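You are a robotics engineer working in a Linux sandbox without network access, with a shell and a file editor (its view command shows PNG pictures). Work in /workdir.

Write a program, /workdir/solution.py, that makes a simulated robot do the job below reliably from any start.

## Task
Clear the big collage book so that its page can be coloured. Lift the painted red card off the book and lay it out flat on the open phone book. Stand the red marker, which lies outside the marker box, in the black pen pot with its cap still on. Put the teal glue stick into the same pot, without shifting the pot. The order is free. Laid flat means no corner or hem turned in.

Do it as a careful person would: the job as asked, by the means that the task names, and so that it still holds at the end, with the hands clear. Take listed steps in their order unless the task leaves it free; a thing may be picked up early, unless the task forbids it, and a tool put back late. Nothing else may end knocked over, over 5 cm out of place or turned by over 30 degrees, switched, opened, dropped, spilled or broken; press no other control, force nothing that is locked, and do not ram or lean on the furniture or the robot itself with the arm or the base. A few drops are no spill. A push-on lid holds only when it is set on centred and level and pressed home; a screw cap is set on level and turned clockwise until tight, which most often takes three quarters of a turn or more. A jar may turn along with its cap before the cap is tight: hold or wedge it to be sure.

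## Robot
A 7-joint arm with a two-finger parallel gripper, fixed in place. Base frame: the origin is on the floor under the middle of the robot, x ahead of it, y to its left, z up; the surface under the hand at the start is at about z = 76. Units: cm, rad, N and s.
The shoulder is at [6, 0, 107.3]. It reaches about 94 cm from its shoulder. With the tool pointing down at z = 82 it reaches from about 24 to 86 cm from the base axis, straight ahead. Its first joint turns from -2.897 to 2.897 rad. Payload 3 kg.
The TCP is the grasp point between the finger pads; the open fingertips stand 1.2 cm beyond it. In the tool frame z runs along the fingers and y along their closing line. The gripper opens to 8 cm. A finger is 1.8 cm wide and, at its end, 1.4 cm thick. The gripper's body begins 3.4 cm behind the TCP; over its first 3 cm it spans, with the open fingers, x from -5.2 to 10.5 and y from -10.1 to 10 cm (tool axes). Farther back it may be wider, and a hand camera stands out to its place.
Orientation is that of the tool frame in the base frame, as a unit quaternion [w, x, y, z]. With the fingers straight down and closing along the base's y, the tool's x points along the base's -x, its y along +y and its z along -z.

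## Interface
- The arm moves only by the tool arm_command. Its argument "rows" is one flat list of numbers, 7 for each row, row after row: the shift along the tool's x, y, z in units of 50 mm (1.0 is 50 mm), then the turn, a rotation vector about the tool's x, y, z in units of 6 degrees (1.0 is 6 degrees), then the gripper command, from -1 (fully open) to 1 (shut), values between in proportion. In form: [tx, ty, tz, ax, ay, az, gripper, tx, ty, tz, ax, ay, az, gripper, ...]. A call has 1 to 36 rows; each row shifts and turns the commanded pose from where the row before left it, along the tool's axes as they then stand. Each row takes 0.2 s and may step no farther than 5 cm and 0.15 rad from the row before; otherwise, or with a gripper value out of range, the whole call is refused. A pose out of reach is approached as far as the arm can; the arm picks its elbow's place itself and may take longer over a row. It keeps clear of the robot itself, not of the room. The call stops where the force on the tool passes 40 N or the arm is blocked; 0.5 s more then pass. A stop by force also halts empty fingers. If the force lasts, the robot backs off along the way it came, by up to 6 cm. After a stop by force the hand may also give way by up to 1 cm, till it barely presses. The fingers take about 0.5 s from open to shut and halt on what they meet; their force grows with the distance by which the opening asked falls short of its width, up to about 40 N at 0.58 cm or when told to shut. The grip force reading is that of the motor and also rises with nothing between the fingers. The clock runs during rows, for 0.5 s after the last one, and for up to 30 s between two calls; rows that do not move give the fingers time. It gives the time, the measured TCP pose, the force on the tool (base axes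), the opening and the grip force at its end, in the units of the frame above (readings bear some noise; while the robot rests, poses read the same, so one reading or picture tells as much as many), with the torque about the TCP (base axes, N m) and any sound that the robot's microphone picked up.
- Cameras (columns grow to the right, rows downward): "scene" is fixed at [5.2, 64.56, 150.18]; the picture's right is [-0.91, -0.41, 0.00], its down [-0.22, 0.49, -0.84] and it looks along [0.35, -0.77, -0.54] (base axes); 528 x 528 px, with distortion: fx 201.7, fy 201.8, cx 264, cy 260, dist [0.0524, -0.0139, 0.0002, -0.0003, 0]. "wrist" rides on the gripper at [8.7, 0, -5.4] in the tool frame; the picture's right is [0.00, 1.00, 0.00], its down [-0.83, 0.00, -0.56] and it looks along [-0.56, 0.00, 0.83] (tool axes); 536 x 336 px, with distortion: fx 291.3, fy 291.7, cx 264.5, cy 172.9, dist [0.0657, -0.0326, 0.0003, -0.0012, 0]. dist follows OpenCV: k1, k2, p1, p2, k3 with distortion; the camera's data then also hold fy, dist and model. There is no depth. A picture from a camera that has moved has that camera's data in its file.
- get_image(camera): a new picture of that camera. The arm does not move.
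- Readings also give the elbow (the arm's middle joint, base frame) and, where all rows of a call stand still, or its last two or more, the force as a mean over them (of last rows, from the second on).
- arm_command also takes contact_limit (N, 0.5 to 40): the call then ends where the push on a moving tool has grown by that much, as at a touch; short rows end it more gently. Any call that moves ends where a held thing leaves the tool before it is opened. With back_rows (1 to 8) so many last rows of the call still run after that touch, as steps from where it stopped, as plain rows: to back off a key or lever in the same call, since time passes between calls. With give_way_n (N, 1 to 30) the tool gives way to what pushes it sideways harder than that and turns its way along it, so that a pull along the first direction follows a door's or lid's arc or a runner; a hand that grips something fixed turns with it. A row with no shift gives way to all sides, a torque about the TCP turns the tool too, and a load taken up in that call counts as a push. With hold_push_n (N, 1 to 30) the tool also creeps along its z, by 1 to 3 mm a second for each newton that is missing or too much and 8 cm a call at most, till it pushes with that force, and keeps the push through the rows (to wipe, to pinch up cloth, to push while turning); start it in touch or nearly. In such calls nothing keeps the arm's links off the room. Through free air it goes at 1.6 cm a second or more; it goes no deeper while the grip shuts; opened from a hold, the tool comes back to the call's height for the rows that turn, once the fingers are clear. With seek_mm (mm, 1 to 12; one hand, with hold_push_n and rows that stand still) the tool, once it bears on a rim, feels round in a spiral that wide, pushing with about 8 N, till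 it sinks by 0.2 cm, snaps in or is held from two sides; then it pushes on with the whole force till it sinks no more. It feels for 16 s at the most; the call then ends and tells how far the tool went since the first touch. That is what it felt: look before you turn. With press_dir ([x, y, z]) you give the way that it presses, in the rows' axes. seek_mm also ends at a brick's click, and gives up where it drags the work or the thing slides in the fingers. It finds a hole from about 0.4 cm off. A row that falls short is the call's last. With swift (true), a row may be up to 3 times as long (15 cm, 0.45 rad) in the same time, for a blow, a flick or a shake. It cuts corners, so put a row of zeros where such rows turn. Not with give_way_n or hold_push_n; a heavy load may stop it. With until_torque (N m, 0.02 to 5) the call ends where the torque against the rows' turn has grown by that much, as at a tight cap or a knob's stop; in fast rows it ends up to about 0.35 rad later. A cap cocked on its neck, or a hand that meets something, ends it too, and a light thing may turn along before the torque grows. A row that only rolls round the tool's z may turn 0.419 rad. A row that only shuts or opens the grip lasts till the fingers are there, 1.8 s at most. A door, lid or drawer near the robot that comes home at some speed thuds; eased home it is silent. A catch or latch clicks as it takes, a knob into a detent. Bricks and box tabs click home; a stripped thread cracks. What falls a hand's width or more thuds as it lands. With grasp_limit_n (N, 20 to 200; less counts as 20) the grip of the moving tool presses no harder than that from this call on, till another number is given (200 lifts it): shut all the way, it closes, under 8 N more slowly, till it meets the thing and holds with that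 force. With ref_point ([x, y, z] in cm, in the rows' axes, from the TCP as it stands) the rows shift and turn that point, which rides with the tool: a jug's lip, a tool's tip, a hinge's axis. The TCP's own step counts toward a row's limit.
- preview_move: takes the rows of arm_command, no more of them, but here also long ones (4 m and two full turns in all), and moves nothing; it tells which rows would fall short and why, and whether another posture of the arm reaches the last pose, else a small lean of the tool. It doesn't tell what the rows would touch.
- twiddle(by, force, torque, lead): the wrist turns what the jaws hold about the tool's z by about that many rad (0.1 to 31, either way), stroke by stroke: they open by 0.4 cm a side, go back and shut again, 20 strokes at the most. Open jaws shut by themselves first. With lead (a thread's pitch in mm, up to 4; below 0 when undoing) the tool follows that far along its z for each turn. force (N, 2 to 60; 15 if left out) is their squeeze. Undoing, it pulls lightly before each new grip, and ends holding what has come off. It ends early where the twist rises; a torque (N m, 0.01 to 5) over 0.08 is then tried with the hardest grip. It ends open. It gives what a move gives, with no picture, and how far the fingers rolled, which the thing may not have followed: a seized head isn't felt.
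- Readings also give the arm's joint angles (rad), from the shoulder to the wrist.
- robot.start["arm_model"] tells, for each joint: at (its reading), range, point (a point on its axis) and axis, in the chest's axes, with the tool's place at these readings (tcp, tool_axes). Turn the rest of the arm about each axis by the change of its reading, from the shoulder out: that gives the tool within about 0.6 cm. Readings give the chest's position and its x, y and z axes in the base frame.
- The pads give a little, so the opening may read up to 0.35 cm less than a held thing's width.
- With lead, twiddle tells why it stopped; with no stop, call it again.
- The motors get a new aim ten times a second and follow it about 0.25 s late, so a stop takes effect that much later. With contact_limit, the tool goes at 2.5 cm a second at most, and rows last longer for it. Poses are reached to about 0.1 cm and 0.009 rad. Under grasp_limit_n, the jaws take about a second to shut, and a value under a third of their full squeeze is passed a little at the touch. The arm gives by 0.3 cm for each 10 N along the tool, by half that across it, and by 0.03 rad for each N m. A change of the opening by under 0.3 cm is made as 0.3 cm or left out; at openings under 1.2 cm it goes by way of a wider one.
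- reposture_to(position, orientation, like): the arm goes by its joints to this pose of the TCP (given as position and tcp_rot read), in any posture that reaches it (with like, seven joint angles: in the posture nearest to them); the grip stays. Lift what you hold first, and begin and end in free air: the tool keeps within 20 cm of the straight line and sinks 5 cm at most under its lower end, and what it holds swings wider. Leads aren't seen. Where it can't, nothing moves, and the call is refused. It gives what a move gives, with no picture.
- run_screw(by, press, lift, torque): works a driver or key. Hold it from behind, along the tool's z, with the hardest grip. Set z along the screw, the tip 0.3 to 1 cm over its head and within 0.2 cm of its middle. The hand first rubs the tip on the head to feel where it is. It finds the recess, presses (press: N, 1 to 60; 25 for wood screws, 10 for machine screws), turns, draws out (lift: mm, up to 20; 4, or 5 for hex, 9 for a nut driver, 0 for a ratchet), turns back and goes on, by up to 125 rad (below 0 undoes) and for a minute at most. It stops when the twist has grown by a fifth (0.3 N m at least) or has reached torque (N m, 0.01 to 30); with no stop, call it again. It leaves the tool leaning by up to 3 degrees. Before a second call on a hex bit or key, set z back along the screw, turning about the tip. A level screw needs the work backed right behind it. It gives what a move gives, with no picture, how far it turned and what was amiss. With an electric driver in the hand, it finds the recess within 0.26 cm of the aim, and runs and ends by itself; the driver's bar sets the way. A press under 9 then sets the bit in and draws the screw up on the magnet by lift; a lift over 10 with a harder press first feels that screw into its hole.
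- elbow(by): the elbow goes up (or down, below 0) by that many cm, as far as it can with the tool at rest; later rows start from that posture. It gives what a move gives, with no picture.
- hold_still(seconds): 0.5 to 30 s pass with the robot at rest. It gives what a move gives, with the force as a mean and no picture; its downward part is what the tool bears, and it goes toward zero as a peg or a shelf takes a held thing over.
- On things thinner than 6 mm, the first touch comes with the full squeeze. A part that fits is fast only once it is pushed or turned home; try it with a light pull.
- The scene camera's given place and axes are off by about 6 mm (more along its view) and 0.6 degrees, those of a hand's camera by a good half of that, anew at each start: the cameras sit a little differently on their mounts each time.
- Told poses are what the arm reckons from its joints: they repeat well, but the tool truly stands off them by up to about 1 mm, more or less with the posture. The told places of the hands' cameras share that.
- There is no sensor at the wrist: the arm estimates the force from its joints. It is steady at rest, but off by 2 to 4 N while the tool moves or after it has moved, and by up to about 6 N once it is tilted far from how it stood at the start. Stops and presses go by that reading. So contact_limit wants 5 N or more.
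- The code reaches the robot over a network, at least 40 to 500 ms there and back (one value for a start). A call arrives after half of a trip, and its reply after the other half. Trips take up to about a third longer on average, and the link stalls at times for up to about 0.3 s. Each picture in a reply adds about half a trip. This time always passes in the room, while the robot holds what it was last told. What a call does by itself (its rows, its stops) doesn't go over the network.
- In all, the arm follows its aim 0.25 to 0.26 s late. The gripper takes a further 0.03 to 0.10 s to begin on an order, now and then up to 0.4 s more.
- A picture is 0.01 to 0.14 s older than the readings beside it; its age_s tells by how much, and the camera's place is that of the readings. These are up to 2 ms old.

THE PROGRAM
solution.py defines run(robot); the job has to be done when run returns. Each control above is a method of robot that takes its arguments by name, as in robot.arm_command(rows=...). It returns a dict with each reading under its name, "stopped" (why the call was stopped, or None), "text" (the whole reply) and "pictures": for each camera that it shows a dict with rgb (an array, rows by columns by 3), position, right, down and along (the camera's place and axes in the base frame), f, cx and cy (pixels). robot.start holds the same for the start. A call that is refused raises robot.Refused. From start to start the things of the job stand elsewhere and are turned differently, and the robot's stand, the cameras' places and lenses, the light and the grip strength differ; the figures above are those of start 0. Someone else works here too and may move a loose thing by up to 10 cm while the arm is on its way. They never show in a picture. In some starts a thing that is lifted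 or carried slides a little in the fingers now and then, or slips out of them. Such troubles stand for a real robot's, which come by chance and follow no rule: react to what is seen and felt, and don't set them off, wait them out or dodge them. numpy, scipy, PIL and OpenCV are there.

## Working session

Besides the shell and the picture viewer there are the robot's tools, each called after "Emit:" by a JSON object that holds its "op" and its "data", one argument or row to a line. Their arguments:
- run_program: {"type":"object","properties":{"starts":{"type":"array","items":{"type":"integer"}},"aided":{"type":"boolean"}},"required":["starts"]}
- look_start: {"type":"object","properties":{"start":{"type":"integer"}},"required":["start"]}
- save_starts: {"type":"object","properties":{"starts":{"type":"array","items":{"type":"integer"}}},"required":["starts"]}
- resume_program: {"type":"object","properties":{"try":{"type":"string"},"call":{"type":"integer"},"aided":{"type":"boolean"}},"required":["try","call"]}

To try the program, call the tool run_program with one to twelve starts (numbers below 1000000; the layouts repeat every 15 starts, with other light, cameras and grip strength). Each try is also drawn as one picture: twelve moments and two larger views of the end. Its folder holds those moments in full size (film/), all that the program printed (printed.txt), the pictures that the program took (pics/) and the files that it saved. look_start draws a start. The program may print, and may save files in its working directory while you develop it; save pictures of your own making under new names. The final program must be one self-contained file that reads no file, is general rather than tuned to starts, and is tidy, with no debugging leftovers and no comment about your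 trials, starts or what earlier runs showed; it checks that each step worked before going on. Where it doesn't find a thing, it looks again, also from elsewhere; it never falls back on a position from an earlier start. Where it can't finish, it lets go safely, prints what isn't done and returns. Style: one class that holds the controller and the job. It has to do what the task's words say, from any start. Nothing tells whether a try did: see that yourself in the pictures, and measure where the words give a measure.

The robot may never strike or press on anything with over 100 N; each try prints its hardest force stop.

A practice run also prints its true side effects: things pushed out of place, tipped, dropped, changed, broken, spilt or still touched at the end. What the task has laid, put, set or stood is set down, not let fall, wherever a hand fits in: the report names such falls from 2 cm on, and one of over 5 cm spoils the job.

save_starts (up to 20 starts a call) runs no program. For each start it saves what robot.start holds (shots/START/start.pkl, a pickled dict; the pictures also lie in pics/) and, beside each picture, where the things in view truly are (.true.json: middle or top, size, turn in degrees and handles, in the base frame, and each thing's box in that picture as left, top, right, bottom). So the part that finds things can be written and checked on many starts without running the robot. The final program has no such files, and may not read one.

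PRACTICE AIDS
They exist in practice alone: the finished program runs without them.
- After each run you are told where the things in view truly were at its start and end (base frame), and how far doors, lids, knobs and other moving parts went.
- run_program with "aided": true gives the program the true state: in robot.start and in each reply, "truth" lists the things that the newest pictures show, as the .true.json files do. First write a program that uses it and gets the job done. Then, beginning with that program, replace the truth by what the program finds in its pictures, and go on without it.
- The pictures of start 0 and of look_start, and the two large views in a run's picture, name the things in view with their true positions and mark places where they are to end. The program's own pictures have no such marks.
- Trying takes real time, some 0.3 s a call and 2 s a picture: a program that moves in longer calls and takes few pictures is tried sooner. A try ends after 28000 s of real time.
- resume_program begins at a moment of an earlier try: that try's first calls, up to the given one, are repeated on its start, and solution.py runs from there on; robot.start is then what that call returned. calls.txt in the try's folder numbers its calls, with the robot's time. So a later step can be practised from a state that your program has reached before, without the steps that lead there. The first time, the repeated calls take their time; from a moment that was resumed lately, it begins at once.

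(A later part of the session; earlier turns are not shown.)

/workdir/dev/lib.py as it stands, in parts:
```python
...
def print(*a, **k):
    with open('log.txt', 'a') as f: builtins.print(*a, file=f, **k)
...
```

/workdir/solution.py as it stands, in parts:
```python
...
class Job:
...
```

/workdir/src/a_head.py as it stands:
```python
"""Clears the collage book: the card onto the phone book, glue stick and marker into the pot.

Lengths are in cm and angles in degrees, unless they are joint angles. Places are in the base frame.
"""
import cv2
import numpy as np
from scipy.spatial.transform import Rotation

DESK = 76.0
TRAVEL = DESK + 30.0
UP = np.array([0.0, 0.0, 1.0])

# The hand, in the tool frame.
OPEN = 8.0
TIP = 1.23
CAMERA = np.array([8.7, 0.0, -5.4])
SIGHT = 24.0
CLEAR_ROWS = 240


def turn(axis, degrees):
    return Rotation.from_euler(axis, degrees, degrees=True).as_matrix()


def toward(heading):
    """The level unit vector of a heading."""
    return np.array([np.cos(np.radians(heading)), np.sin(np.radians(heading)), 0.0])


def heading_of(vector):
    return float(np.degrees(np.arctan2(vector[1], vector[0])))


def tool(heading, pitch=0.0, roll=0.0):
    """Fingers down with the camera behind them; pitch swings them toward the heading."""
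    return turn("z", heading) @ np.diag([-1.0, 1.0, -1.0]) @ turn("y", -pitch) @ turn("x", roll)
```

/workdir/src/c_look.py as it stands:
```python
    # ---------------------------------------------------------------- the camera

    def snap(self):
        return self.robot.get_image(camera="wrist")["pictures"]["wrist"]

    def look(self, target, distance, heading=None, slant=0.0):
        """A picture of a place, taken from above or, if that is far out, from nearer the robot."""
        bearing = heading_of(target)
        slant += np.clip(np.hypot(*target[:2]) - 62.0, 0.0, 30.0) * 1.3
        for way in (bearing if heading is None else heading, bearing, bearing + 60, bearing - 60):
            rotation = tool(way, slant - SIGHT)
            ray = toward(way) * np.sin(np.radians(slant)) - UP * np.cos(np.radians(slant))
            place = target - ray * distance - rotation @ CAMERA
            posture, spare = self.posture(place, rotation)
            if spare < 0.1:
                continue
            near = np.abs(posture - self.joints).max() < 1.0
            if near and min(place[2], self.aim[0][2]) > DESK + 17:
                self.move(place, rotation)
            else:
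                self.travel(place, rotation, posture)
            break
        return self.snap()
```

```bash
cd /workdir; cat > src/a2_patterns.py <<'E'
def both_sides(tint, start, end, inner, outer, weight=1.0):
    return [(tint, start, end, inner, outer, weight), (tint, start, end, -outer, -inner, weight)]


# How things look from above. "height" is that of the pattern over the desk, "distance" that of a
# close look. A patch is (tint, from and to along the thing, from and to across it, weight).
LOOKS = {
    "card": dict(height=2.15, distance=32, least=0.6, patches=[
        ("red", -9.5, -0.8, -6.6, 6.6, 3), ("red", 0.8, 7.0, -6.6, -1.5, 2),
        ("not red", 1.6, 6.2, -0.4, 3.4, 2),
        ("red", -10.0, -9.4, -5.0, 7.0, 1), ("not red", -10.6, -10.0, -7.0, 7.0, 1),
        ("not red", 10.0, 10.6, -7.0, 7.0, 1),
        *both_sides("red", -10.0, 7.0, 6.5, 7.1), *both_sides("not red", -10.0, 7.0, 7.1, 7.7)]),
    "collage book": dict(height=2.15, distance=44, least=0.6, patches=[
        ("not pale", -13.0, 13.0, -10.0, 5.0, 1), ("not dark", -13.0, 13.0, -10.0, 5.0, 1),
        ("not green", -14.25, -13.5, -11.0, 6.0, 1), ("green", -15.3, -14.25, -11.0, 6.0, 1),
        ("not green", 13.5, 14.25, -11.0, 11.0, 1), ("green", 15.6, 17.0, -8.0, 11.0, 1),
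        ("not dark", -14.0, 14.0, -11.5, -10.8, 1), ("dark", -14.0, 14.0, -12.2, -11.5, 1)]),
    "marker box": dict(height=3.0, distance=36, least=0.6, patches=[
        ("pale", -9.3, 9.3, 0.0, 2.2, 3), ("not pale", -9.0, 9.0, -0.8, 0.0, 1),
        ("not dark", -9.0, 9.0, -7.0, -1.0, 0.5), ("not pale", -9.0, 9.0, -7.0, -1.0, 1),
        ("dark", -9.3, 9.3, 3.0, 9.0, 1), ("not green", -9.0, 9.0, 3.0, 16.0, 1),
        ("not pale", -10.6, -9.7, 0.0, 2.2, 1), ("not pale", 9.7, 10.6, 0.0, 2.2, 1)]),
    "phone book": dict(height=1.0, distance=44, least=0.7, patches=[
        ("pale", -13.4, 13.4, -9.8, 9.8, 5),
        ("pale", -13.9, -13.1, -9.8, 9.8, 1), ("not pale", -14.7, -13.9, -9.8, 9.8, 1),
        ("pale", 13.1, 13.9, -9.8, 9.8, 1), ("not pale", 13.9, 14.7, -9.8, 9.8, 1),
        *both_sides("pale", -13.4, 13.4, 9.5, 10.3), *both_sides("not pale", -13.4, 13.4, 10.3, 11.1)]),
    "glue stick": dict(height=1.3, distance=25, least=0.62, patches=[
        ("red", -4.3, -3.3, -0.8, 0.8, 2), ("teal", -2.4, 1.7, -0.9, 0.9, 4),
        ("pale", 1.8, 4.2, -0.8, 0.8, 2), ("not red", -5.0, -4.4, -0.8, 0.8, 0.5),
        *both_sides("not teal", -2.4, 1.7, 0.9, 1.5, 0.5)]),
    "marker": dict(height=0.9, distance=28, least=0.62, patches=[
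        ("red", -6.9, -6.1, -0.6, 0.6, 2), ("red", 2.0, 2.7, -0.6, 0.6, 2),
        ("red or pale", -6.9, 2.7, -0.7, 0.7, 3), ("dark", 2.9, 6.6, -0.6, 0.6, 2),
        ("not red", -7.6, -6.9, -0.6, 0.6, 1), *both_sides("not red", -6.9, 2.7, 0.8, 1.5),
        *both_sides("not red or pale", -6.9, 2.7, 0.7, 1.3, 0.5)]),
    "pot": dict(height=0.4, distance=34, least=0.55),
}

POT_RADIUS, POT_HEIGHT, POT_FLOOR = 3.95, 9.8, 0.4


E
cat > src/d_see.py <<'E'
    def snap(self):
        """A picture of the hand's camera, with how much each pixel is like each tint."""
        picture = dict(self.robot.get_image(camera="wrist")["pictures"]["wrist"])
        logs = np.log(cv2.GaussianBlur(picture["rgb"].astype(np.float32), (0, 0), 0.6) + 6)
        r, g, b = cv2.split(logs)
        light, warm, blue = (r + g + b) / 3, r - g, b - (r + g) / 2
        tints = {
            "red": ramp(warm + np.minimum(b - g, 0), 0.2, 0.5),
            "teal": ramp(warm, -0.25, -0.45) * ramp(b - g, -0.15, -0.05),
            "green": ramp(warm, -0.08, -0.17) * ramp(b - g, -0.05, -0.12) * ramp(b - g, -0.5, -0.4),
            "pale": (ramp(abs(warm - 0.06), 0.27, 0.15) * ramp(abs(blue + 0.1), 0.32, 0.18)
                     * ramp(light, 4.15, 4.5)),
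            "dark": ramp(light, 4.5, 4.1) * ramp(warm, 0.6, 0.3)}
        tints["red or pale"] = np.minimum(tints["red"] + tints["pale"], 1)
        tints.update({"not " + name: 1 - tint for name, tint in list(tints.items())})
        picture["tints"] = {**tints, "blue": blue}
        picture["position"] = picture["position"] + self.camera_error @ [picture["right"], picture["down"]]
        return picture

    @staticmethod
    def top_view(picture, names, centre, heading, half, scale, unseen=0.3):
        """Tints on a level grid about a place: rows run along the heading, columns to its left."""
        along, across = (np.arange(-count, count + 1, dtype=np.float32) * scale for count in half)
        axes = np.array([picture["right"], picture["down"], picture["along"]])
        start, ahead, left = np.float32([axes @ (centre - picture["position"]),
                                         axes @ toward(heading), axes @ toward(heading + 90)])
        x, y, z = (start[i] + ahead[i] * along[:, None] + left[i] * across for i in range(3))
        x, y = x / np.maximum(z, 1e-3), y / np.maximum(z, 1e-3)
        k1, k2, p1, p2, k3 = picture["dist"]
        rr = np.minimum(x * x + y * y, 2)
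        bulge = 1 + rr * (k1 + rr * (k2 + rr * k3))
        column = picture["f"] * (x * bulge + 2 * p1 * x * y + p2 * (rr + 2 * x * x)) + picture["cx"]
        row = picture["fy"] * (y * bulge + 2 * p2 * x * y + p1 * (rr + 2 * y * y)) + picture["cy"]
        return {name: cv2.remap(picture["tints"][name][:CLEAR_ROWS], np.float32(column),
                                np.float32(row), cv2.INTER_LINEAR, borderValue=unseen)
                for name in names}

    def match(self, picture, patches, centre, reach, scale, headings):
        """Where patches fit best within reach of a place: (fit from 0 to 1, place, heading)."""
        cells = np.round(np.array([patch[1:5] for patch in patches]) / scale).astype(int)
        steps = int(reach / scale)
        margin = np.abs(cells[:, :2]).max() + 1, np.abs(cells[:, 2:]).max() + 1
        weights = sum(patch[5] for patch in patches)
        best = (0.0, centre, 0.0)
        for heading in headings:
            view = self.top_view(picture, {patch[0] for patch in patches}, centre, heading,
                                 np.add(margin, steps), scale)
            sums = {name: cv2.integral(tint) for name, tint in view.items()}
            total = 0.0
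            for (name, *_, weight), (u0, u1, v0, v1) in zip(patches, cells):
                a, b, c, d = (sums[name][margin[0] + u:, margin[1] + v:][:2 * steps + 1, :2 * steps + 1]
                              for u in (u0, u1) for v in (v0, v1))
                share = (a - b - c + d) / ((u1 - u0) * (v1 - v0))
                total = total + np.log(np.float32(0.05 + 0.95 * share)) * (weight / weights)
            u, v = np.array(np.unravel_index(total.argmax(), total.shape)) - steps - 0.5
            if np.exp(total.max()) > best[0]:
                place = centre + (toward(heading) * u + toward(heading + 90) * v) * scale
                best = float(np.exp(total.max())), place, float(heading)
        return best

    def match_pot(self, picture, centre, reach, scale):
        """The pot shows as a dark disc and a thin rim, both less blue than what lies round them."""
        steps, margin = int(reach / scale), int(5 / scale) + 1
        floor, rim = (self.top_view(picture, ("blue", "dark"), centre + UP * lift, 0,
                                    (steps + margin,) * 2, scale, unseen=np.nan)
                      for lift in (0, POT_HEIGHT - POT_FLOOR - 0.15))

        def ring(view, name, radius, way):
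            u, v = margin + np.round(toward(way)[:2] * radius / scale).astype(int) - 0
            return view[name][u:u + 2 * steps + 1, v:v + 2 * steps + 1]

        total, ways = 0.0, np.arange(0, 360, 7.5)
        for way in ways:
            edge = ring(floor, "blue", 4.5, way) - ring(floor, "blue", 3.4, way)
            beside = np.minimum(ring(rim, "blue", 3.3, way), ring(rim, "blue", 4.3, way))
            ridge = beside - ring(rim, "blue", 3.8, way)
            total += np.nan_to_num(np.tanh(edge / 0.1) * ring(floor, "dark", 3.2, way))
            total += np.nan_to_num(np.tanh(np.maximum(ridge, 0) / 0.1) * ring(rim, "dark", 3.8, way))
        total = cv2.GaussianBlur(total, (0, 0), 0.1 / scale)
        u, v = np.array(np.unravel_index(total.argmax(), total.shape)) - steps
        return float(total.max()) / (2 * len(ways)), centre + np.array([u, v, 0]) * scale, 0.0

    def spot(self, name, picture, near=None, height=None):
        """Finds a thing in a picture, first roughly and then finely."""
        looks = LOOKS[name]
        level = DESK + looks["height"] if height is None else height
        camera, ray = picture["position"], np.array(picture["along"]) - 0.18 * np.array(picture["down"])
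        reach = (camera[2] - level) * 1.0 if near is None else 13.0
        centre = camera + ray * (level - camera[2]) / ray[2] if near is None else np.array([*near[:2], level])
        if name == "pot":
            return self.match_pot(picture, self.match_pot(picture, centre, reach, 0.2)[1], 1.0, 0.05)
        slim = name in STICKS
        found = self.match(picture, looks["patches"], centre, reach, 0.3 if slim else 0.4,
                           np.arange(0, 360, 6 if slim else 4))
        found = self.match(picture, looks["patches"], found[1], 1.5, 0.1, found[2] + np.arange(-6, 7, 1.5))
        return self.match(picture, looks["patches"], found[1], 0.3, 0.05, found[2] + np.arange(-1, 1.1, 0.5))

E
python3 - <<'E'
s=open('/workdir/src/a_head.py').read()
s=s.replace('''def tool(heading''','''def ramp(values, zero, one):
    return np.clip((values - zero) / (one - zero), 0, 1)


def tool(heading''')
open('/workdir/src/a_head.py','w').write(s)
s=open('/workdir/src/c_look.py').read()
s=s.replace('''    def snap(self):
        return self.robot.get_image(camera="wrist")["pictures"]["wrist"]

''','')
open('/workdir/src/c_look.py','w').write(s)
E
cat > dev/pt.py <<'E'
import sys,pickle,glob,json,time,numpy as np
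np.set_printoptions(precision=2,suppress=True,linewidth=170)
R=lambda f:open('/workdir/src/'+f).read()
exec(R('a_head.py')+R('a2_patterns.py')+'STICKS=("marker","glue stick")\nclass Job:\n'+R('b_arm.py')+R('c_look.py')+R('d_see.py'))
class Rb:
    def get_image(s,camera): return {'pictures':{'wrist':s.pic}}
j=Job(); j.robot=Rb(); j.camera_error=np.zeros(2)
def load(pic): j.robot.pic=pic; return j.snap()
def truth(T,o):
    o=np.array([*o[:2],0]); P={'card':([65.05,38.2,78.15],90.4),'collage book':([65.85,38.8,78.15],1),'marker box':([61,45.3,79],0),'phone book':([65.1,15.55,77],-.6),'glue stick':([83.6,23.9,77.3],63),'marker':([42.3,55,76.9],0)}
    P={k:(np.array(v[0])+o,v[1]) for k,v in P.items()}
    if 'pen pot' in T: P['pot']=(np.array([*T['pen pot']['centre'][:2],76.4]),0)
    return P
def inview(pic,p,m):
    v=j.top_view(pic,['dark'],p,0,(1,1),m,unseen=np.nan)['dark']; return np.isfinite(v).mean()
if __name__=='__main__':
  for name in sys.argv[2:]:
    files=sorted(glob.glob(sys.argv[1])); good=[]; bad=[]; errs=[]; t0=time.time()
    for f in files:
        if f.endswith('start.pkl'):
            pic=pickle.load(open(f,'rb'))['pictures']['wrist']; k=int(f.split('/')[-2])%15; T={t['name']:t for t in json.load(open(f[:-9]+'pics/000_scene.true.json'))['things']}
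        else: pic,_,_,T=pickle.load(open(f,'rb')); k=int(f.split('/')[-2].split('start')[1])%15
        P=truth(T,{0:(5,-15),2:(0,-5),3:(0,-5),4:(0,10),12:(5,-5),14:(0,5)}.get(k,(0,0))); pic=load(pic)
        if name not in P: continue
        s,p,h=j.spot(name,pic); e=(p-P[name][0])[:2]; dh=(h-P[name][1]+180)%360-180
        if name=='phone book': dh=(dh+90)%180-90
        iv=inview(pic,P[name][0],{'card':7,'collage book':12,'phone book':10,'marker box':5}.get(name,4))
        tag=f.split('/')[-2][-2:]+f.split('/')[-1][:4]
        if np.linalg.norm(e)<2 and abs(dh)<10:
            if iv==1: good.append(round(s,2)); errs.append([*e,dh])
        elif iv==1: print('  MISS',name,tag,round(s,2),p,h)
        else: bad.append((round(s,2),tag,p[:2].round().tolist()))
    errs=np.array(errs); print(name,'n',len(good),'scores',np.percentile(good,[0,10,50,100]),'err mean',errs.mean(0),'sd',errs.std(0),'max',abs(errs).max(0),'t',round((time.time()-t0)/len(files),2)); print('   false',sorted(bad)[::-1][:4])
E
cd dev; (python3 pt.py '/workdir/runs/018_start[12][579]/*.pkl' card 'collage book' 'marker box' > o1.txt &  python3 pt.py '/workdir/runs/018_start[12][579]/*.pkl' pot 'phone book' 'glue stick' marker > o2.txt; wait); cat o1.txt o2.txt
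```

```text
card n 15 scores [0.82 0.84 0.87 0.89] err mean [-0.11  0.05  0.33] sd [0.21 0.23 0.44] max [0.38 0.4  1.1 ] t 0.18
   false [(0.62, '2704_s', [73.0, 30.0]), (0.62, '1704_s', [65.0, 25.0]), (0.58, '1702_s', [59.0, 32.0]), (0.49, '1904_s', [86.0, -8.0])]
pot n 11 scores [0.49 0.57 0.68 0.92] err mean [-0.07 -0.05  0.  ] sd [0.15 0.23 0.  ] max [0.24 0.6  0.  ] t 0.06
   false [(0.23, '1700_s', [50.0, 47.0]), (0.21, '1703_s', [51.0, 51.0]), (0.21, '1507_c', [72.0, 40.0]), (0.21, '1500_s', [72.0, 39.0])]
phone book n 9 scores [0.79 0.8  0.86 0.95] err mean [0.15 0.04 0.32] sd [0.28 0.19 0.25] max [0.64 0.33 0.6 ] t 0.22
   false [(0.63, '1503_s', [66.0, 44.0]), (0.62, '1703_s', [61.0, 54.0]), (0.57, '2703_s', [67.0, 48.0]), (0.56, '1708_c', [66.0, 37.0])]
glue stick n 5 scores [0.79 0.8  0.86 0.88] err mean [-0.07  0.16  1.1 ] sd [0.29 0.19 0.8 ] max [0.52 0.46 2.  ] t 0.23
   false [(0.46, '2703_s', [85.0, 43.0]), (0.45, '2709_m', [68.0, 35.0]), (0.45, '2705_p', [89.0, 19.0]), (0.45, '2702_s', [68.0, 29.0])]
  MISS marker 1502_s 0.88 [43.31 39.52 76.9 ] 183.0
  MISS marker 1509_m 0.95 [43.1  39.61 76.9 ] 180.0
  MISS marker 1703_s 0.9 [38.12 49.74 76.9 ] 182.5
  MISS marker 1903_s 0.89 [38.12 64.87 76.9 ] 182.0
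  MISS marker 1909_m 0.93 [38.13 64.98 76.9 ] 180.5
marker n 7 scores [0.88 0.88 0.92 0.94] err mean [-0.06 -0.29 -0.29] sd [0.16 0.31 0.75] max [0.31 0.74 1.5 ] t 0.24
   false [(0.85, '1908_c', [38.0, 64.0]), (0.84, '2708_c', [43.0, 49.0]), (0.84, '1508_c', [44.0, 39.0]), (0.83, '1702_s', [38.0, 50.0])]Traceback (most recent call last):
  File "/workdir/dev/pt.py", line 33, in <module>
    errs=np.array(errs); print(name,'n',len(good),'scores',np.percentile(good,[0,10,50,100]),'err mean',errs.mean(0),'sd',errs.std(0),'max',abs(errs).max(0),'t',round((time.time()-t0)/len(files),2)); print('   false',sorted(bad)[::-1][:4])
                                                           ~~~~~~~~~~~~~^^^^^^^^^^^^^^^^^^^^
    return _quantile_unchecked(
        a, q, axis, out, overwrite_input, method, keepdims, weights)
    return _ureduce(a,
                    func=_quantile_ureduce_func,
    ...<5 lines>...
                    overwrite_input=overwrite_input,
                    method=method)
    r = func(a, **kwargs)
    result = _quantile(arr,
                       quantiles=q,
    ...<2 lines>...
                       out=out,
                       weights=wgt)
    slices_having_nans = np.isnan(arr[-1, ...])
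                                  ~~~^^^^^^^^^
IndexError: index -1 is out of bounds for axis 0 with size 0
```

```bash
cd /workdir; python3 - <<'E'
s=open('src/d_see.py').read()
s=s.replace('''            "dark": ramp(light, 4.5, 4.1) * ramp(warm, 0.6, 0.3)}''','''            "dark": ramp(light, 4.5, 4.1) * ramp(warm, 0.6, 0.3),
            "black": (ramp(cv2.morphologyEx(light, cv2.MORPH_BLACKHAT, np.ones((25, 25))), 0.15, 0.45)
                      * ramp(light, 4.4, 4.0) * ramp(blue, 0.16, 0.06))}''')
s=s.replace(").astype(int) - 0",").astype(int)")
open('src/d_see.py','w').write(s)
s=open('src/a2_patterns.py').read()
s=s.replace('("dark", 2.9, 6.6, -0.6, 0.6, 2)','("black", 2.9, 6.6, -0.6, 0.6, 3)')
open('src/a2_patterns.py','w').write(s)
E
cd dev; sed -i "s/'collage book':12/'collage book':9/" pt.py; (python3 pt.py '/workdir/runs/018_*/*.pkl' 'collage book' 'marker box' marker > o1.txt &  python3 pt.py '/workdir/shots/*/start.pkl' card 'collage book' 'marker box' 'phone book' 'glue stick' marker pot > o2.txt 2>&1; wait); cat o1.txt o2.txt | cut -c1-200 | head -50
```

```text
  MISS collage book 1508_c 0.85 [71.36 24.5  78.15] 180.5
  MISS collage book 1708_c 0.83 [66.13 34.68 78.15] 180.5
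  MISS collage book 1908_c 0.83 [65.97 47.19 78.15] 181.0
  MISS collage book 2208_c 0.84 [66.49 39.81 78.15] 180.0
  MISS collage book 2608_c 0.85 [66.25 39.74 78.15] 180.0
  MISS collage book 2708_c 0.83 [71.46 35.54 78.15] 181.0
collage book n 11 scores [0.66 0.67 0.7  0.94] err mean [-0.82 -0.24 -0.14] sd [0.51 0.27 0.22] max [1.73 0.79 0.5 ] t 0.36
   false [(0.78, '2603_s', [66.0, 39.0]), (0.77, '2203_s', [66.0, 39.0]), (0.7, '1703_s', [65.0, 41.0]), (0.65, '1503_s', [70.0, 46.0])]
  MISS marker box 2207_c 0.77 [70.69 54.28 79.  ] 83.5
  MISS marker box 2707_c 0.74 [76.05 49.2  79.  ] 84.0
marker box n 21 scores [0.74 0.75 0.82 0.87] err mean [-0.32 -0.09  0.62] sd [0.88 0.24 2.77] max [1.61 0.64 7.  ] t 0.32
   false [(0.73, '2604_s', [78.0, 8.0]), (0.73, '2204_s', [78.0, 8.0]), (0.73, '1904_s', [78.0, 18.0]), (0.73, '1704_s', [78.0, 3.0])]
marker n 18 scores [0.86 0.88 0.92 0.95] err mean [-0.21 -0.29 -0.58] sd [0.21 0.23 1.12] max [0.77 0.69 4.  ] t 0.27
   false [(0.8, '2608_c', [73.0, 41.0]), (0.8, '1507_c', [78.0, 25.0]), (0.79, '2605_p', [64.0, 44.0]), (0.78, '2607_c', [73.0, 41.0])]
card n 8 scores [0.84 0.85 0.86 0.89] err mean [-0.03  0.07  0.6 ] sd [0.43 0.38 0.61] max [0.89 0.84 1.6 ] t 0.22
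   false [(0.61, '41star', [66.0, 31.0]), (0.58, '38star', [66.0, 30.0]), (0.56, '4star', [60.0, 47.0]), (0.56, '46star', [59.0, 38.0])]
collage book n 3 scores [0.7  0.7  0.7  0.93] err mean [-0.75 -0.14  0.  ] sd [0.41 0.4  0.  ] max [1.29 0.61 0.  ] t 0.39
   false [(0.65, '41star', [67.0, 30.0]), (0.65, '39star', [57.0, 43.0]), (0.63, '6star', [57.0, 43.0]), (0.63, '38star', [66.0, 29.0])]
  MISS marker box 10star 0.71 [56.97 44.92 79.  ] 351.5
  MISS marker box 11star 0.72 [52.13 54.65 79.  ] 268.5
  MISS marker box 33star 0.75 [55.78 40.08 79.  ] 349.0
  MISS marker box 39star 0.73 [57.67 45.24 79.  ] 1.5
  MISS marker box 5star 0.72 [58.92 44.5  79.  ] 353.0
  MISS marker box 9star 0.72 [57.77 44.83 79.  ] 352.0
marker box n 7 scores [0.69 0.71 0.74 0.78] err mean [0.02 0.15 2.  ] sd [0.74 0.54 2.95] max [1.29 0.89 6.  ] t 0.32
   false [(0.73, '49star', [48.0, 26.0]), (0.73, '0star', [63.0, 23.0]), (0.72, '44star', [77.0, 10.0]), (0.71, '47star', [76.0, 1.0])]
phone book n 11 scores [0.75 0.76 0.84 0.95] err mean [-0.14  0.18  0.28] sd [0.36 0.35 0.96] max [0.87 0.94 2.1 ] t 0.24
   false [(0.75, '30star', [67.0, 45.0]), (0.73, '9star', [61.0, 60.0]), (0.66, '45star', [55.0, 71.0])]
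glue stick n 1 scores [0.51 0.51 0.51 0.51] err mean [0.56 0.01 1.  ] sd [0. 0. 0.] max [0.56 0.01 1.  ] t 0.25
   false [(0.53, '7star', [73.0, 63.0]), (0.47, '30star', [80.0, 49.0]), (0.45, '31star', [70.0, 34.0]), (0.44, '9star', [76.0, 35.0])]
  MISS marker 10star 0.81 [65.75 40.6  76.9 ] 8.5
marker n 17 scores [0.76 0.8  0.86 0.92] err mean [ 0.02 -0.32 -1.47] sd [0.42 0.29 2.32] max [1.14 0.65 5.5 ] t 0.3
   false [(0.81, '47star', [78.0, -19.0]), (0.81, '1star', [78.0, -13.0]), (0.74, '41star', [78.0, -14.0]), (0.72, '44star', [78.0, -9.0])]
pot n 15 scores [0.37 0.43 0.61 0.7 ] err mean [-0.13 -0.07  0.  ] sd [0.3  0.34 0.  ] max [0.83 0.82 0.  ] t 0.07
   false [(0.22, '41star', [68.0, -35.0]), (0.21, '32star', [67.0, -37.0]), (0.21, '2star', [50.0, 51.0]), (0.21, '14star', [68.0, -29.0])]
```

```bash
cd /workdir/dev; cat > t4.py <<'E'
from pt import *
rows=[]
for f in ['/workdir/runs/018_start22/00_survey.pkl','/workdir/shots/10/start.pkl','/workdir/runs/018_start27/07_card.pkl']:
    o=pickle.load(open(f,'rb')); pic=load(o['pictures']['wrist'] if isinstance(o,dict) else o[0]); t=pic['tints']
    rows.append(np.hstack([pic['rgb'][:260,:,::-1],np.dstack([t['teal'],t['green'],t['red']])[:260]*255,np.dstack([t['dark']*.6+t['pale'],t['pale'],t['black']+t['pale']])[:260].clip(0,1)*255]))
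cv2.imwrite('m.png',np.vstack(rows).astype(np.uint8))
E
python3 t4.py
```

```text
(no output)
```

View /workdir/dev/m.png

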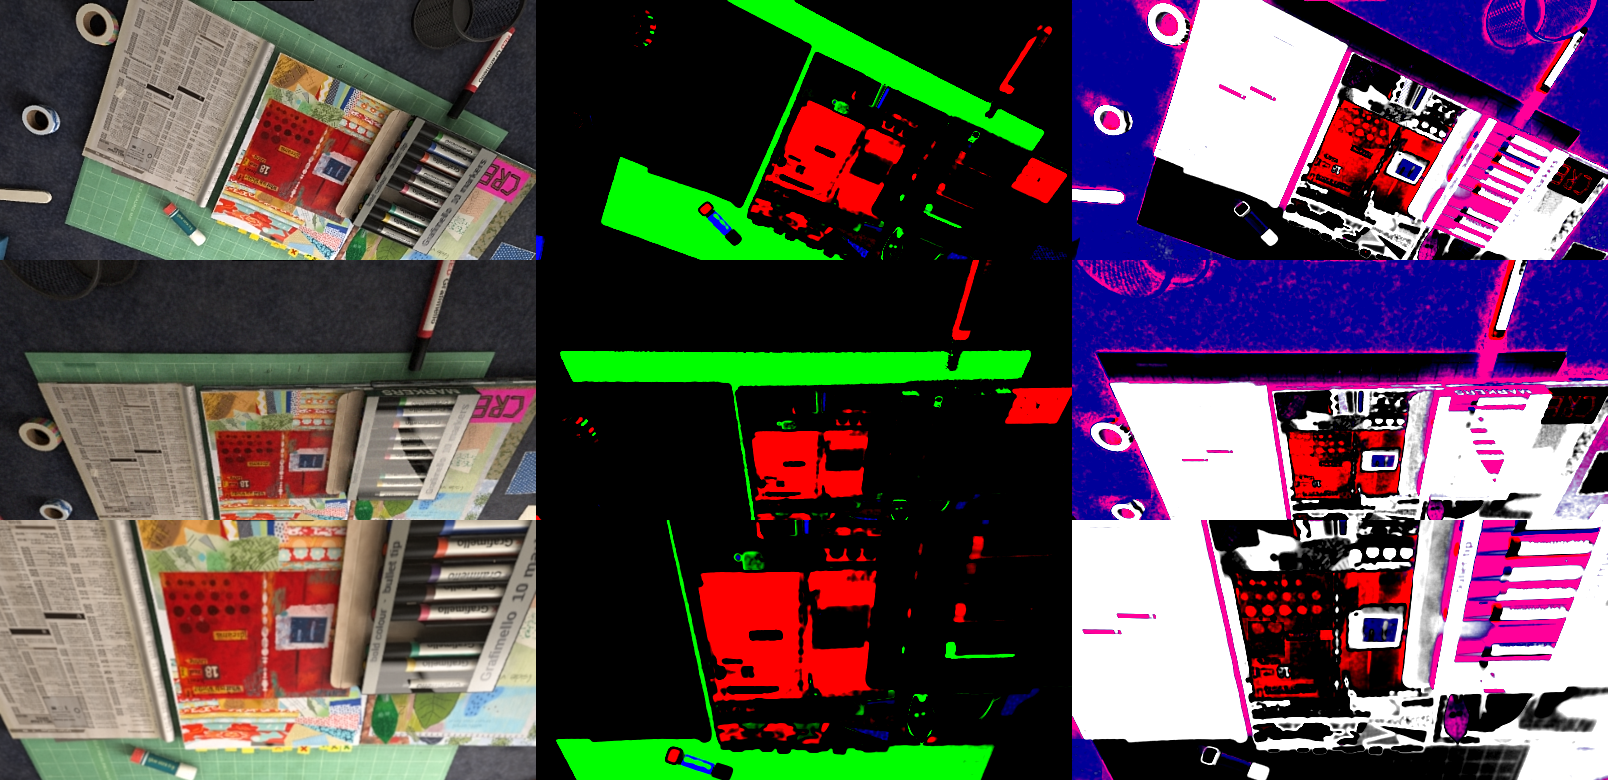

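```bash
cd /workdir; python3 - <<'E'
import re
s=open('src/d_see.py').read()
s=s.replace('''(ramp(cv2.morphologyEx(light, cv2.MORPH_BLACKHAT, np.ones((25, 25))), 0.15, 0.45)
                      * ramp(light, 4.4, 4.0) * ramp(blue, 0.16, 0.06))}''','''ramp(around - light, 0.1, 0.35) * ramp(light, 4.4, 4.0) * ramp(warm, 0.4, 0.2)}''')
s=s.replace('''        tints = {
''','''        around = cv2.medianBlur(np.uint8(light * 40), 41) / np.float32(40)
        tints = {
''')
open('src/d_see.py','w').write(s)
s=open('src/a2_patterns.py').read()
a=s.index('    "collage book"'); b=s.index('    "phone book"')
s=s[:a]+'''    "collage book": dict(height=2.15, distance=34, least=0.7, patches=[
        ("green", -2.5, -0.8, -11.0, 11.0, 2), ("green", -0.8, 0.0, -11.0, 11.0, 1),
        ("not green", 0.0, 0.8, -11.0, 11.0, 2), ("not pale", 1.0, 10.0, -10.0, 5.0, 2),
        ("not dark", 1.0, 10.0, -10.0, 5.0, 1), ("not green", 1.0, 10.0, -11.7, -10.7, 1),
        ("green", 1.0, 10.0, -12.4, -11.9, 1), ("not green", 1.0, 10.0, -16.0, -13.5, 1)]),
'''+s[b:]
a=s.index('    "marker": dict'); b=s.index('    "pot"')
s=s[:a]+'''    "marker": dict(height=0.9, distance=28, least=0.7, patches=[
        ("red", -6.9, -6.1, -0.6, 0.6, 2), ("red", 2.0, 2.7, -0.6, 0.6, 2),
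        ("red or pale", -6.9, 2.7, -0.7, 0.7, 3), ("black", 2.9, 6.6, -0.6, 0.6, 3),
        ("not red", -7.6, -6.9, -0.6, 0.6, 1), *both_sides("not black", 2.9, 6.6, 1.0, 1.8),
        *both_sides("not red", -6.9, 2.7, 0.9, 1.8),
        *both_sides("not red or pale", -6.9, 2.7, 0.7, 1.3)]),
'''+s[b:]
open('src/a2_patterns.py','w').write(s)
E
cd dev; sed -i "s/\[65.85,38.8,78.15\]/[51.4,38.8,78.15]/" pt.py; (python3 pt.py '/workdir/runs/018_*/*.pkl' 'collage book' marker 'glue stick' pot > o1.txt &  python3 pt.py '/workdir/shots/*/start.pkl' 'collage book'  marker > o2.txt 2>&1; wait); cat o1.txt o2.txt | cut -c1-200 | head -50
```

```text
collage book n 9 scores [0.77 0.77 0.77 0.93] err mean [ 0.09  0.07 -0.06] sd [0.33 0.17 0.16] max [0.72 0.29 0.5 ] t 0.29
   false [(0.76, '1907_c', [79.0, 43.0]), (0.76, '1506_g', [95.0, 21.0]), (0.74, '2703_s', [56.0, 45.0]), (0.74, '1703_s', [50.0, 45.0])]
marker n 18 scores [0.78 0.81 0.86 0.89] err mean [-0.18 -0.27 -0.83] sd [0.2  0.21 1.09] max [0.72 0.62 3.5 ] t 0.3
   false [(0.69, '1904_s', [78.0, -6.0]), (0.67, '2204_s', [73.0, 31.0]), (0.67, '1905_p', [73.0, 41.0]), (0.66, '2705_p', [78.0, 26.0])]
glue stick n 9 scores [0.64 0.67 0.85 0.88] err mean [-0.13  0.19  1.17] sd [0.23 0.2  0.82] max [0.52 0.53 2.5 ] t 0.19
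   false [(0.49, '2203_s', [79.0, 49.0]), (0.46, '2703_s', [85.0, 43.0]), (0.45, '2709_m', [68.0, 35.0]), (0.45, '2705_p', [89.0, 19.0])]
pot n 19 scores [0.41 0.48 0.66 0.92] err mean [-0.11 -0.13  0.  ] sd [0.17 0.22 0.  ] max [0.53 0.6  0.  ] t 0.06
   false [(0.23, '1700_s', [50.0, 47.0]), (0.21, '1703_s', [51.0, 51.0]), (0.21, '1507_c', [72.0, 40.0]), (0.21, '1500_s', [72.0, 39.0])]
  MISS collage book 13star 0.73 [50.16 49.62 78.15] 1.5
  MISS collage book 37star 0.76 [49.64 49.68 78.15] 2.0
  MISS collage book 43star 0.75 [50.25 49.48 78.15] 2.0
collage book n 19 scores [0.78 0.83 0.9  0.93] err mean [-0.87 -0.34  0.03] sd [0.41 0.25 0.3 ] max [1.51 0.77 0.5 ] t 0.32
   false [(0.73, '45star', [55.0, 34.0]), (0.68, '44star', [81.0, 25.0]), (0.67, '49star', [44.0, 49.0]), (0.65, '41star', [80.0, 29.0])]
marker n 18 scores [0.7  0.72 0.79 0.86] err mean [ 0.14 -0.29 -2.69] sd [0.31 0.26 1.75] max [0.54 0.74 6.5 ] t 0.39
   false [(0.69, '1star', [77.0, -18.0]), (0.68, '47star', [77.0, -23.0]), (0.68, '41star', [79.0, 32.0]), (0.67, '44star', [77.0, -11.0])]
```

```bash
cd /workdir/dev; cat > t5.py <<'E'
from pt import *
name=sys.argv[1]
print([p[0] for p in LOOKS[name]['patches']])
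for f in sys.argv[2:]:
    o=pickle.load(open(f,'rb')); pic=load(o['pictures']['wrist'] if isinstance(o,dict) else o[0]); s,p,h=j.spot(name,pic); r=[]
    for t,u0,u1,v0,v1,w in LOOKS[name]['patches']:
        r.append(j.top_view(pic,[t],p+toward(h)*(u0+u1)/2+toward(h+90)*(v0+v1)/2,h,(int((u1-u0)/.1),int((v1-v0)/.1)),.05)[t].mean())
    print(f[-22:],round(s,2),p,h,np.array(r))
E
python3 t5.py 'collage book' ../runs/018_start2[26]/0[018]*.pkl ../shots/{13,10}/start.pkl; python3 t5.py marker ../runs/018_start2[26]/0[09]*.pkl ../shots/{10,1,41}/start.pkl;  python3 t5.py 'glue stick' ../runs/018_start2[26]/0[06]*.pkl
```

```text
['green', 'green', 'not green', 'not pale', 'not dark', 'not green', 'green', 'not green']
_start22/00_survey.pkl 0.94 [51.14 38.17 78.15] 1.0 [1.   0.93 0.95 0.77 0.99 0.99 0.99 1.  ]
_start22/01_survey.pkl 0.6 [46.34 25.23 78.15] 180.5 [1.   0.92 0.97 0.99 0.03 1.   0.   1.  ]
18_start22/08_card.pkl 0.77 [51.49 38.96 78.15] 1.0 [1.   0.91 0.95 0.76 0.99 0.99 0.3  0.3 ]
_start26/00_survey.pkl 0.94 [51.15 38.5  78.15] 0.5 [1.   0.92 0.94 0.77 0.97 1.   0.94 1.  ]
_start26/01_survey.pkl 0.57 [46.19 18.16 78.15] 180.0 [1.   0.92 0.97 1.   0.   1.   0.   1.  ]
18_start26/08_card.pkl 0.77 [51.5  38.94 78.15] 0.5 [1.   0.91 0.95 0.76 0.98 1.   0.3  0.3 ]
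../shots/13/start.pkl 0.73 [50.16 49.62 78.15] 1.5 [0.96 0.83 0.97 0.51 0.76 0.98 0.13 0.98]
../shots/10/start.pkl 0.91 [50.73 38.18 78.15] 1.0 [1.   0.9  0.98 0.76 0.97 1.   0.6  1.  ]
['red', 'red', 'red or pale', 'black', 'not red', 'not black', 'not black', 'not red', 'not red', 'not red or pale', 'not red or pale']
_start22/00_survey.pkl 0.8 [41.58 54.75 76.9 ] -2.5 [0.77 1.   0.89 0.97 0.98 0.71 0.4  0.96 0.72 0.7  0.37]
_start22/09_marker.pkl 0.87 [42.05 54.57 76.9 ] -1.0 [0.99 0.94 0.93 0.74 0.91 0.84 0.79 0.98 0.99 0.65 0.77]
_start26/00_survey.pkl 0.84 [41.9  54.73 76.9 ] 1.0 [0.93 1.   0.9  0.99 0.89 0.89 0.43 0.91 0.91 0.39 0.6 ]
_start26/09_marker.pkl 0.89 [41.97 54.77 76.9 ] -1.5 [0.98 0.99 0.93 0.8  0.95 0.85 0.86 0.98 0.99 0.63 0.76]
../shots/10/start.pkl 0.7 [42.48 54.73 76.9 ] -0.5 [0.3  0.97 0.85 0.97 0.3  0.83 0.66 0.87 0.85 0.39 0.57]
../shots/1/start.pkl 0.69 [ 77.13 -17.87  76.9 ] 335.5 [0.85 0.82 0.86 0.71 0.9  0.94 0.55 0.24 0.68 0.24 0.51]
../shots/41/start.pkl 0.68 [78.73 32.01 76.9 ] 271.5 [0.88 0.88 0.74 0.46 0.93 0.78 0.54 0.78 0.87 0.53 0.25]
['red', 'teal', 'pale', 'not red', 'not teal', 'not teal']
_start22/00_survey.pkl 0.84 [83.54 23.73 77.3 ] 65.5 [0.97 0.79 0.82 0.9  0.78 0.71]
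18_start22/06_glue.pkl 0.85 [83.37 23.87 77.3 ] 64.5 [1.   0.78 0.84 0.81 0.88 0.81]
_start26/00_survey.pkl 0.85 [83.26 23.89 77.3 ] 63.5 [0.96 0.75 0.89 0.86 0.83 0.92]
18_start26/06_glue.pkl 0.86 [83.43 24.17 77.3 ] 63.5 [1.   0.76 0.89 0.82 0.92 0.9 ]
```

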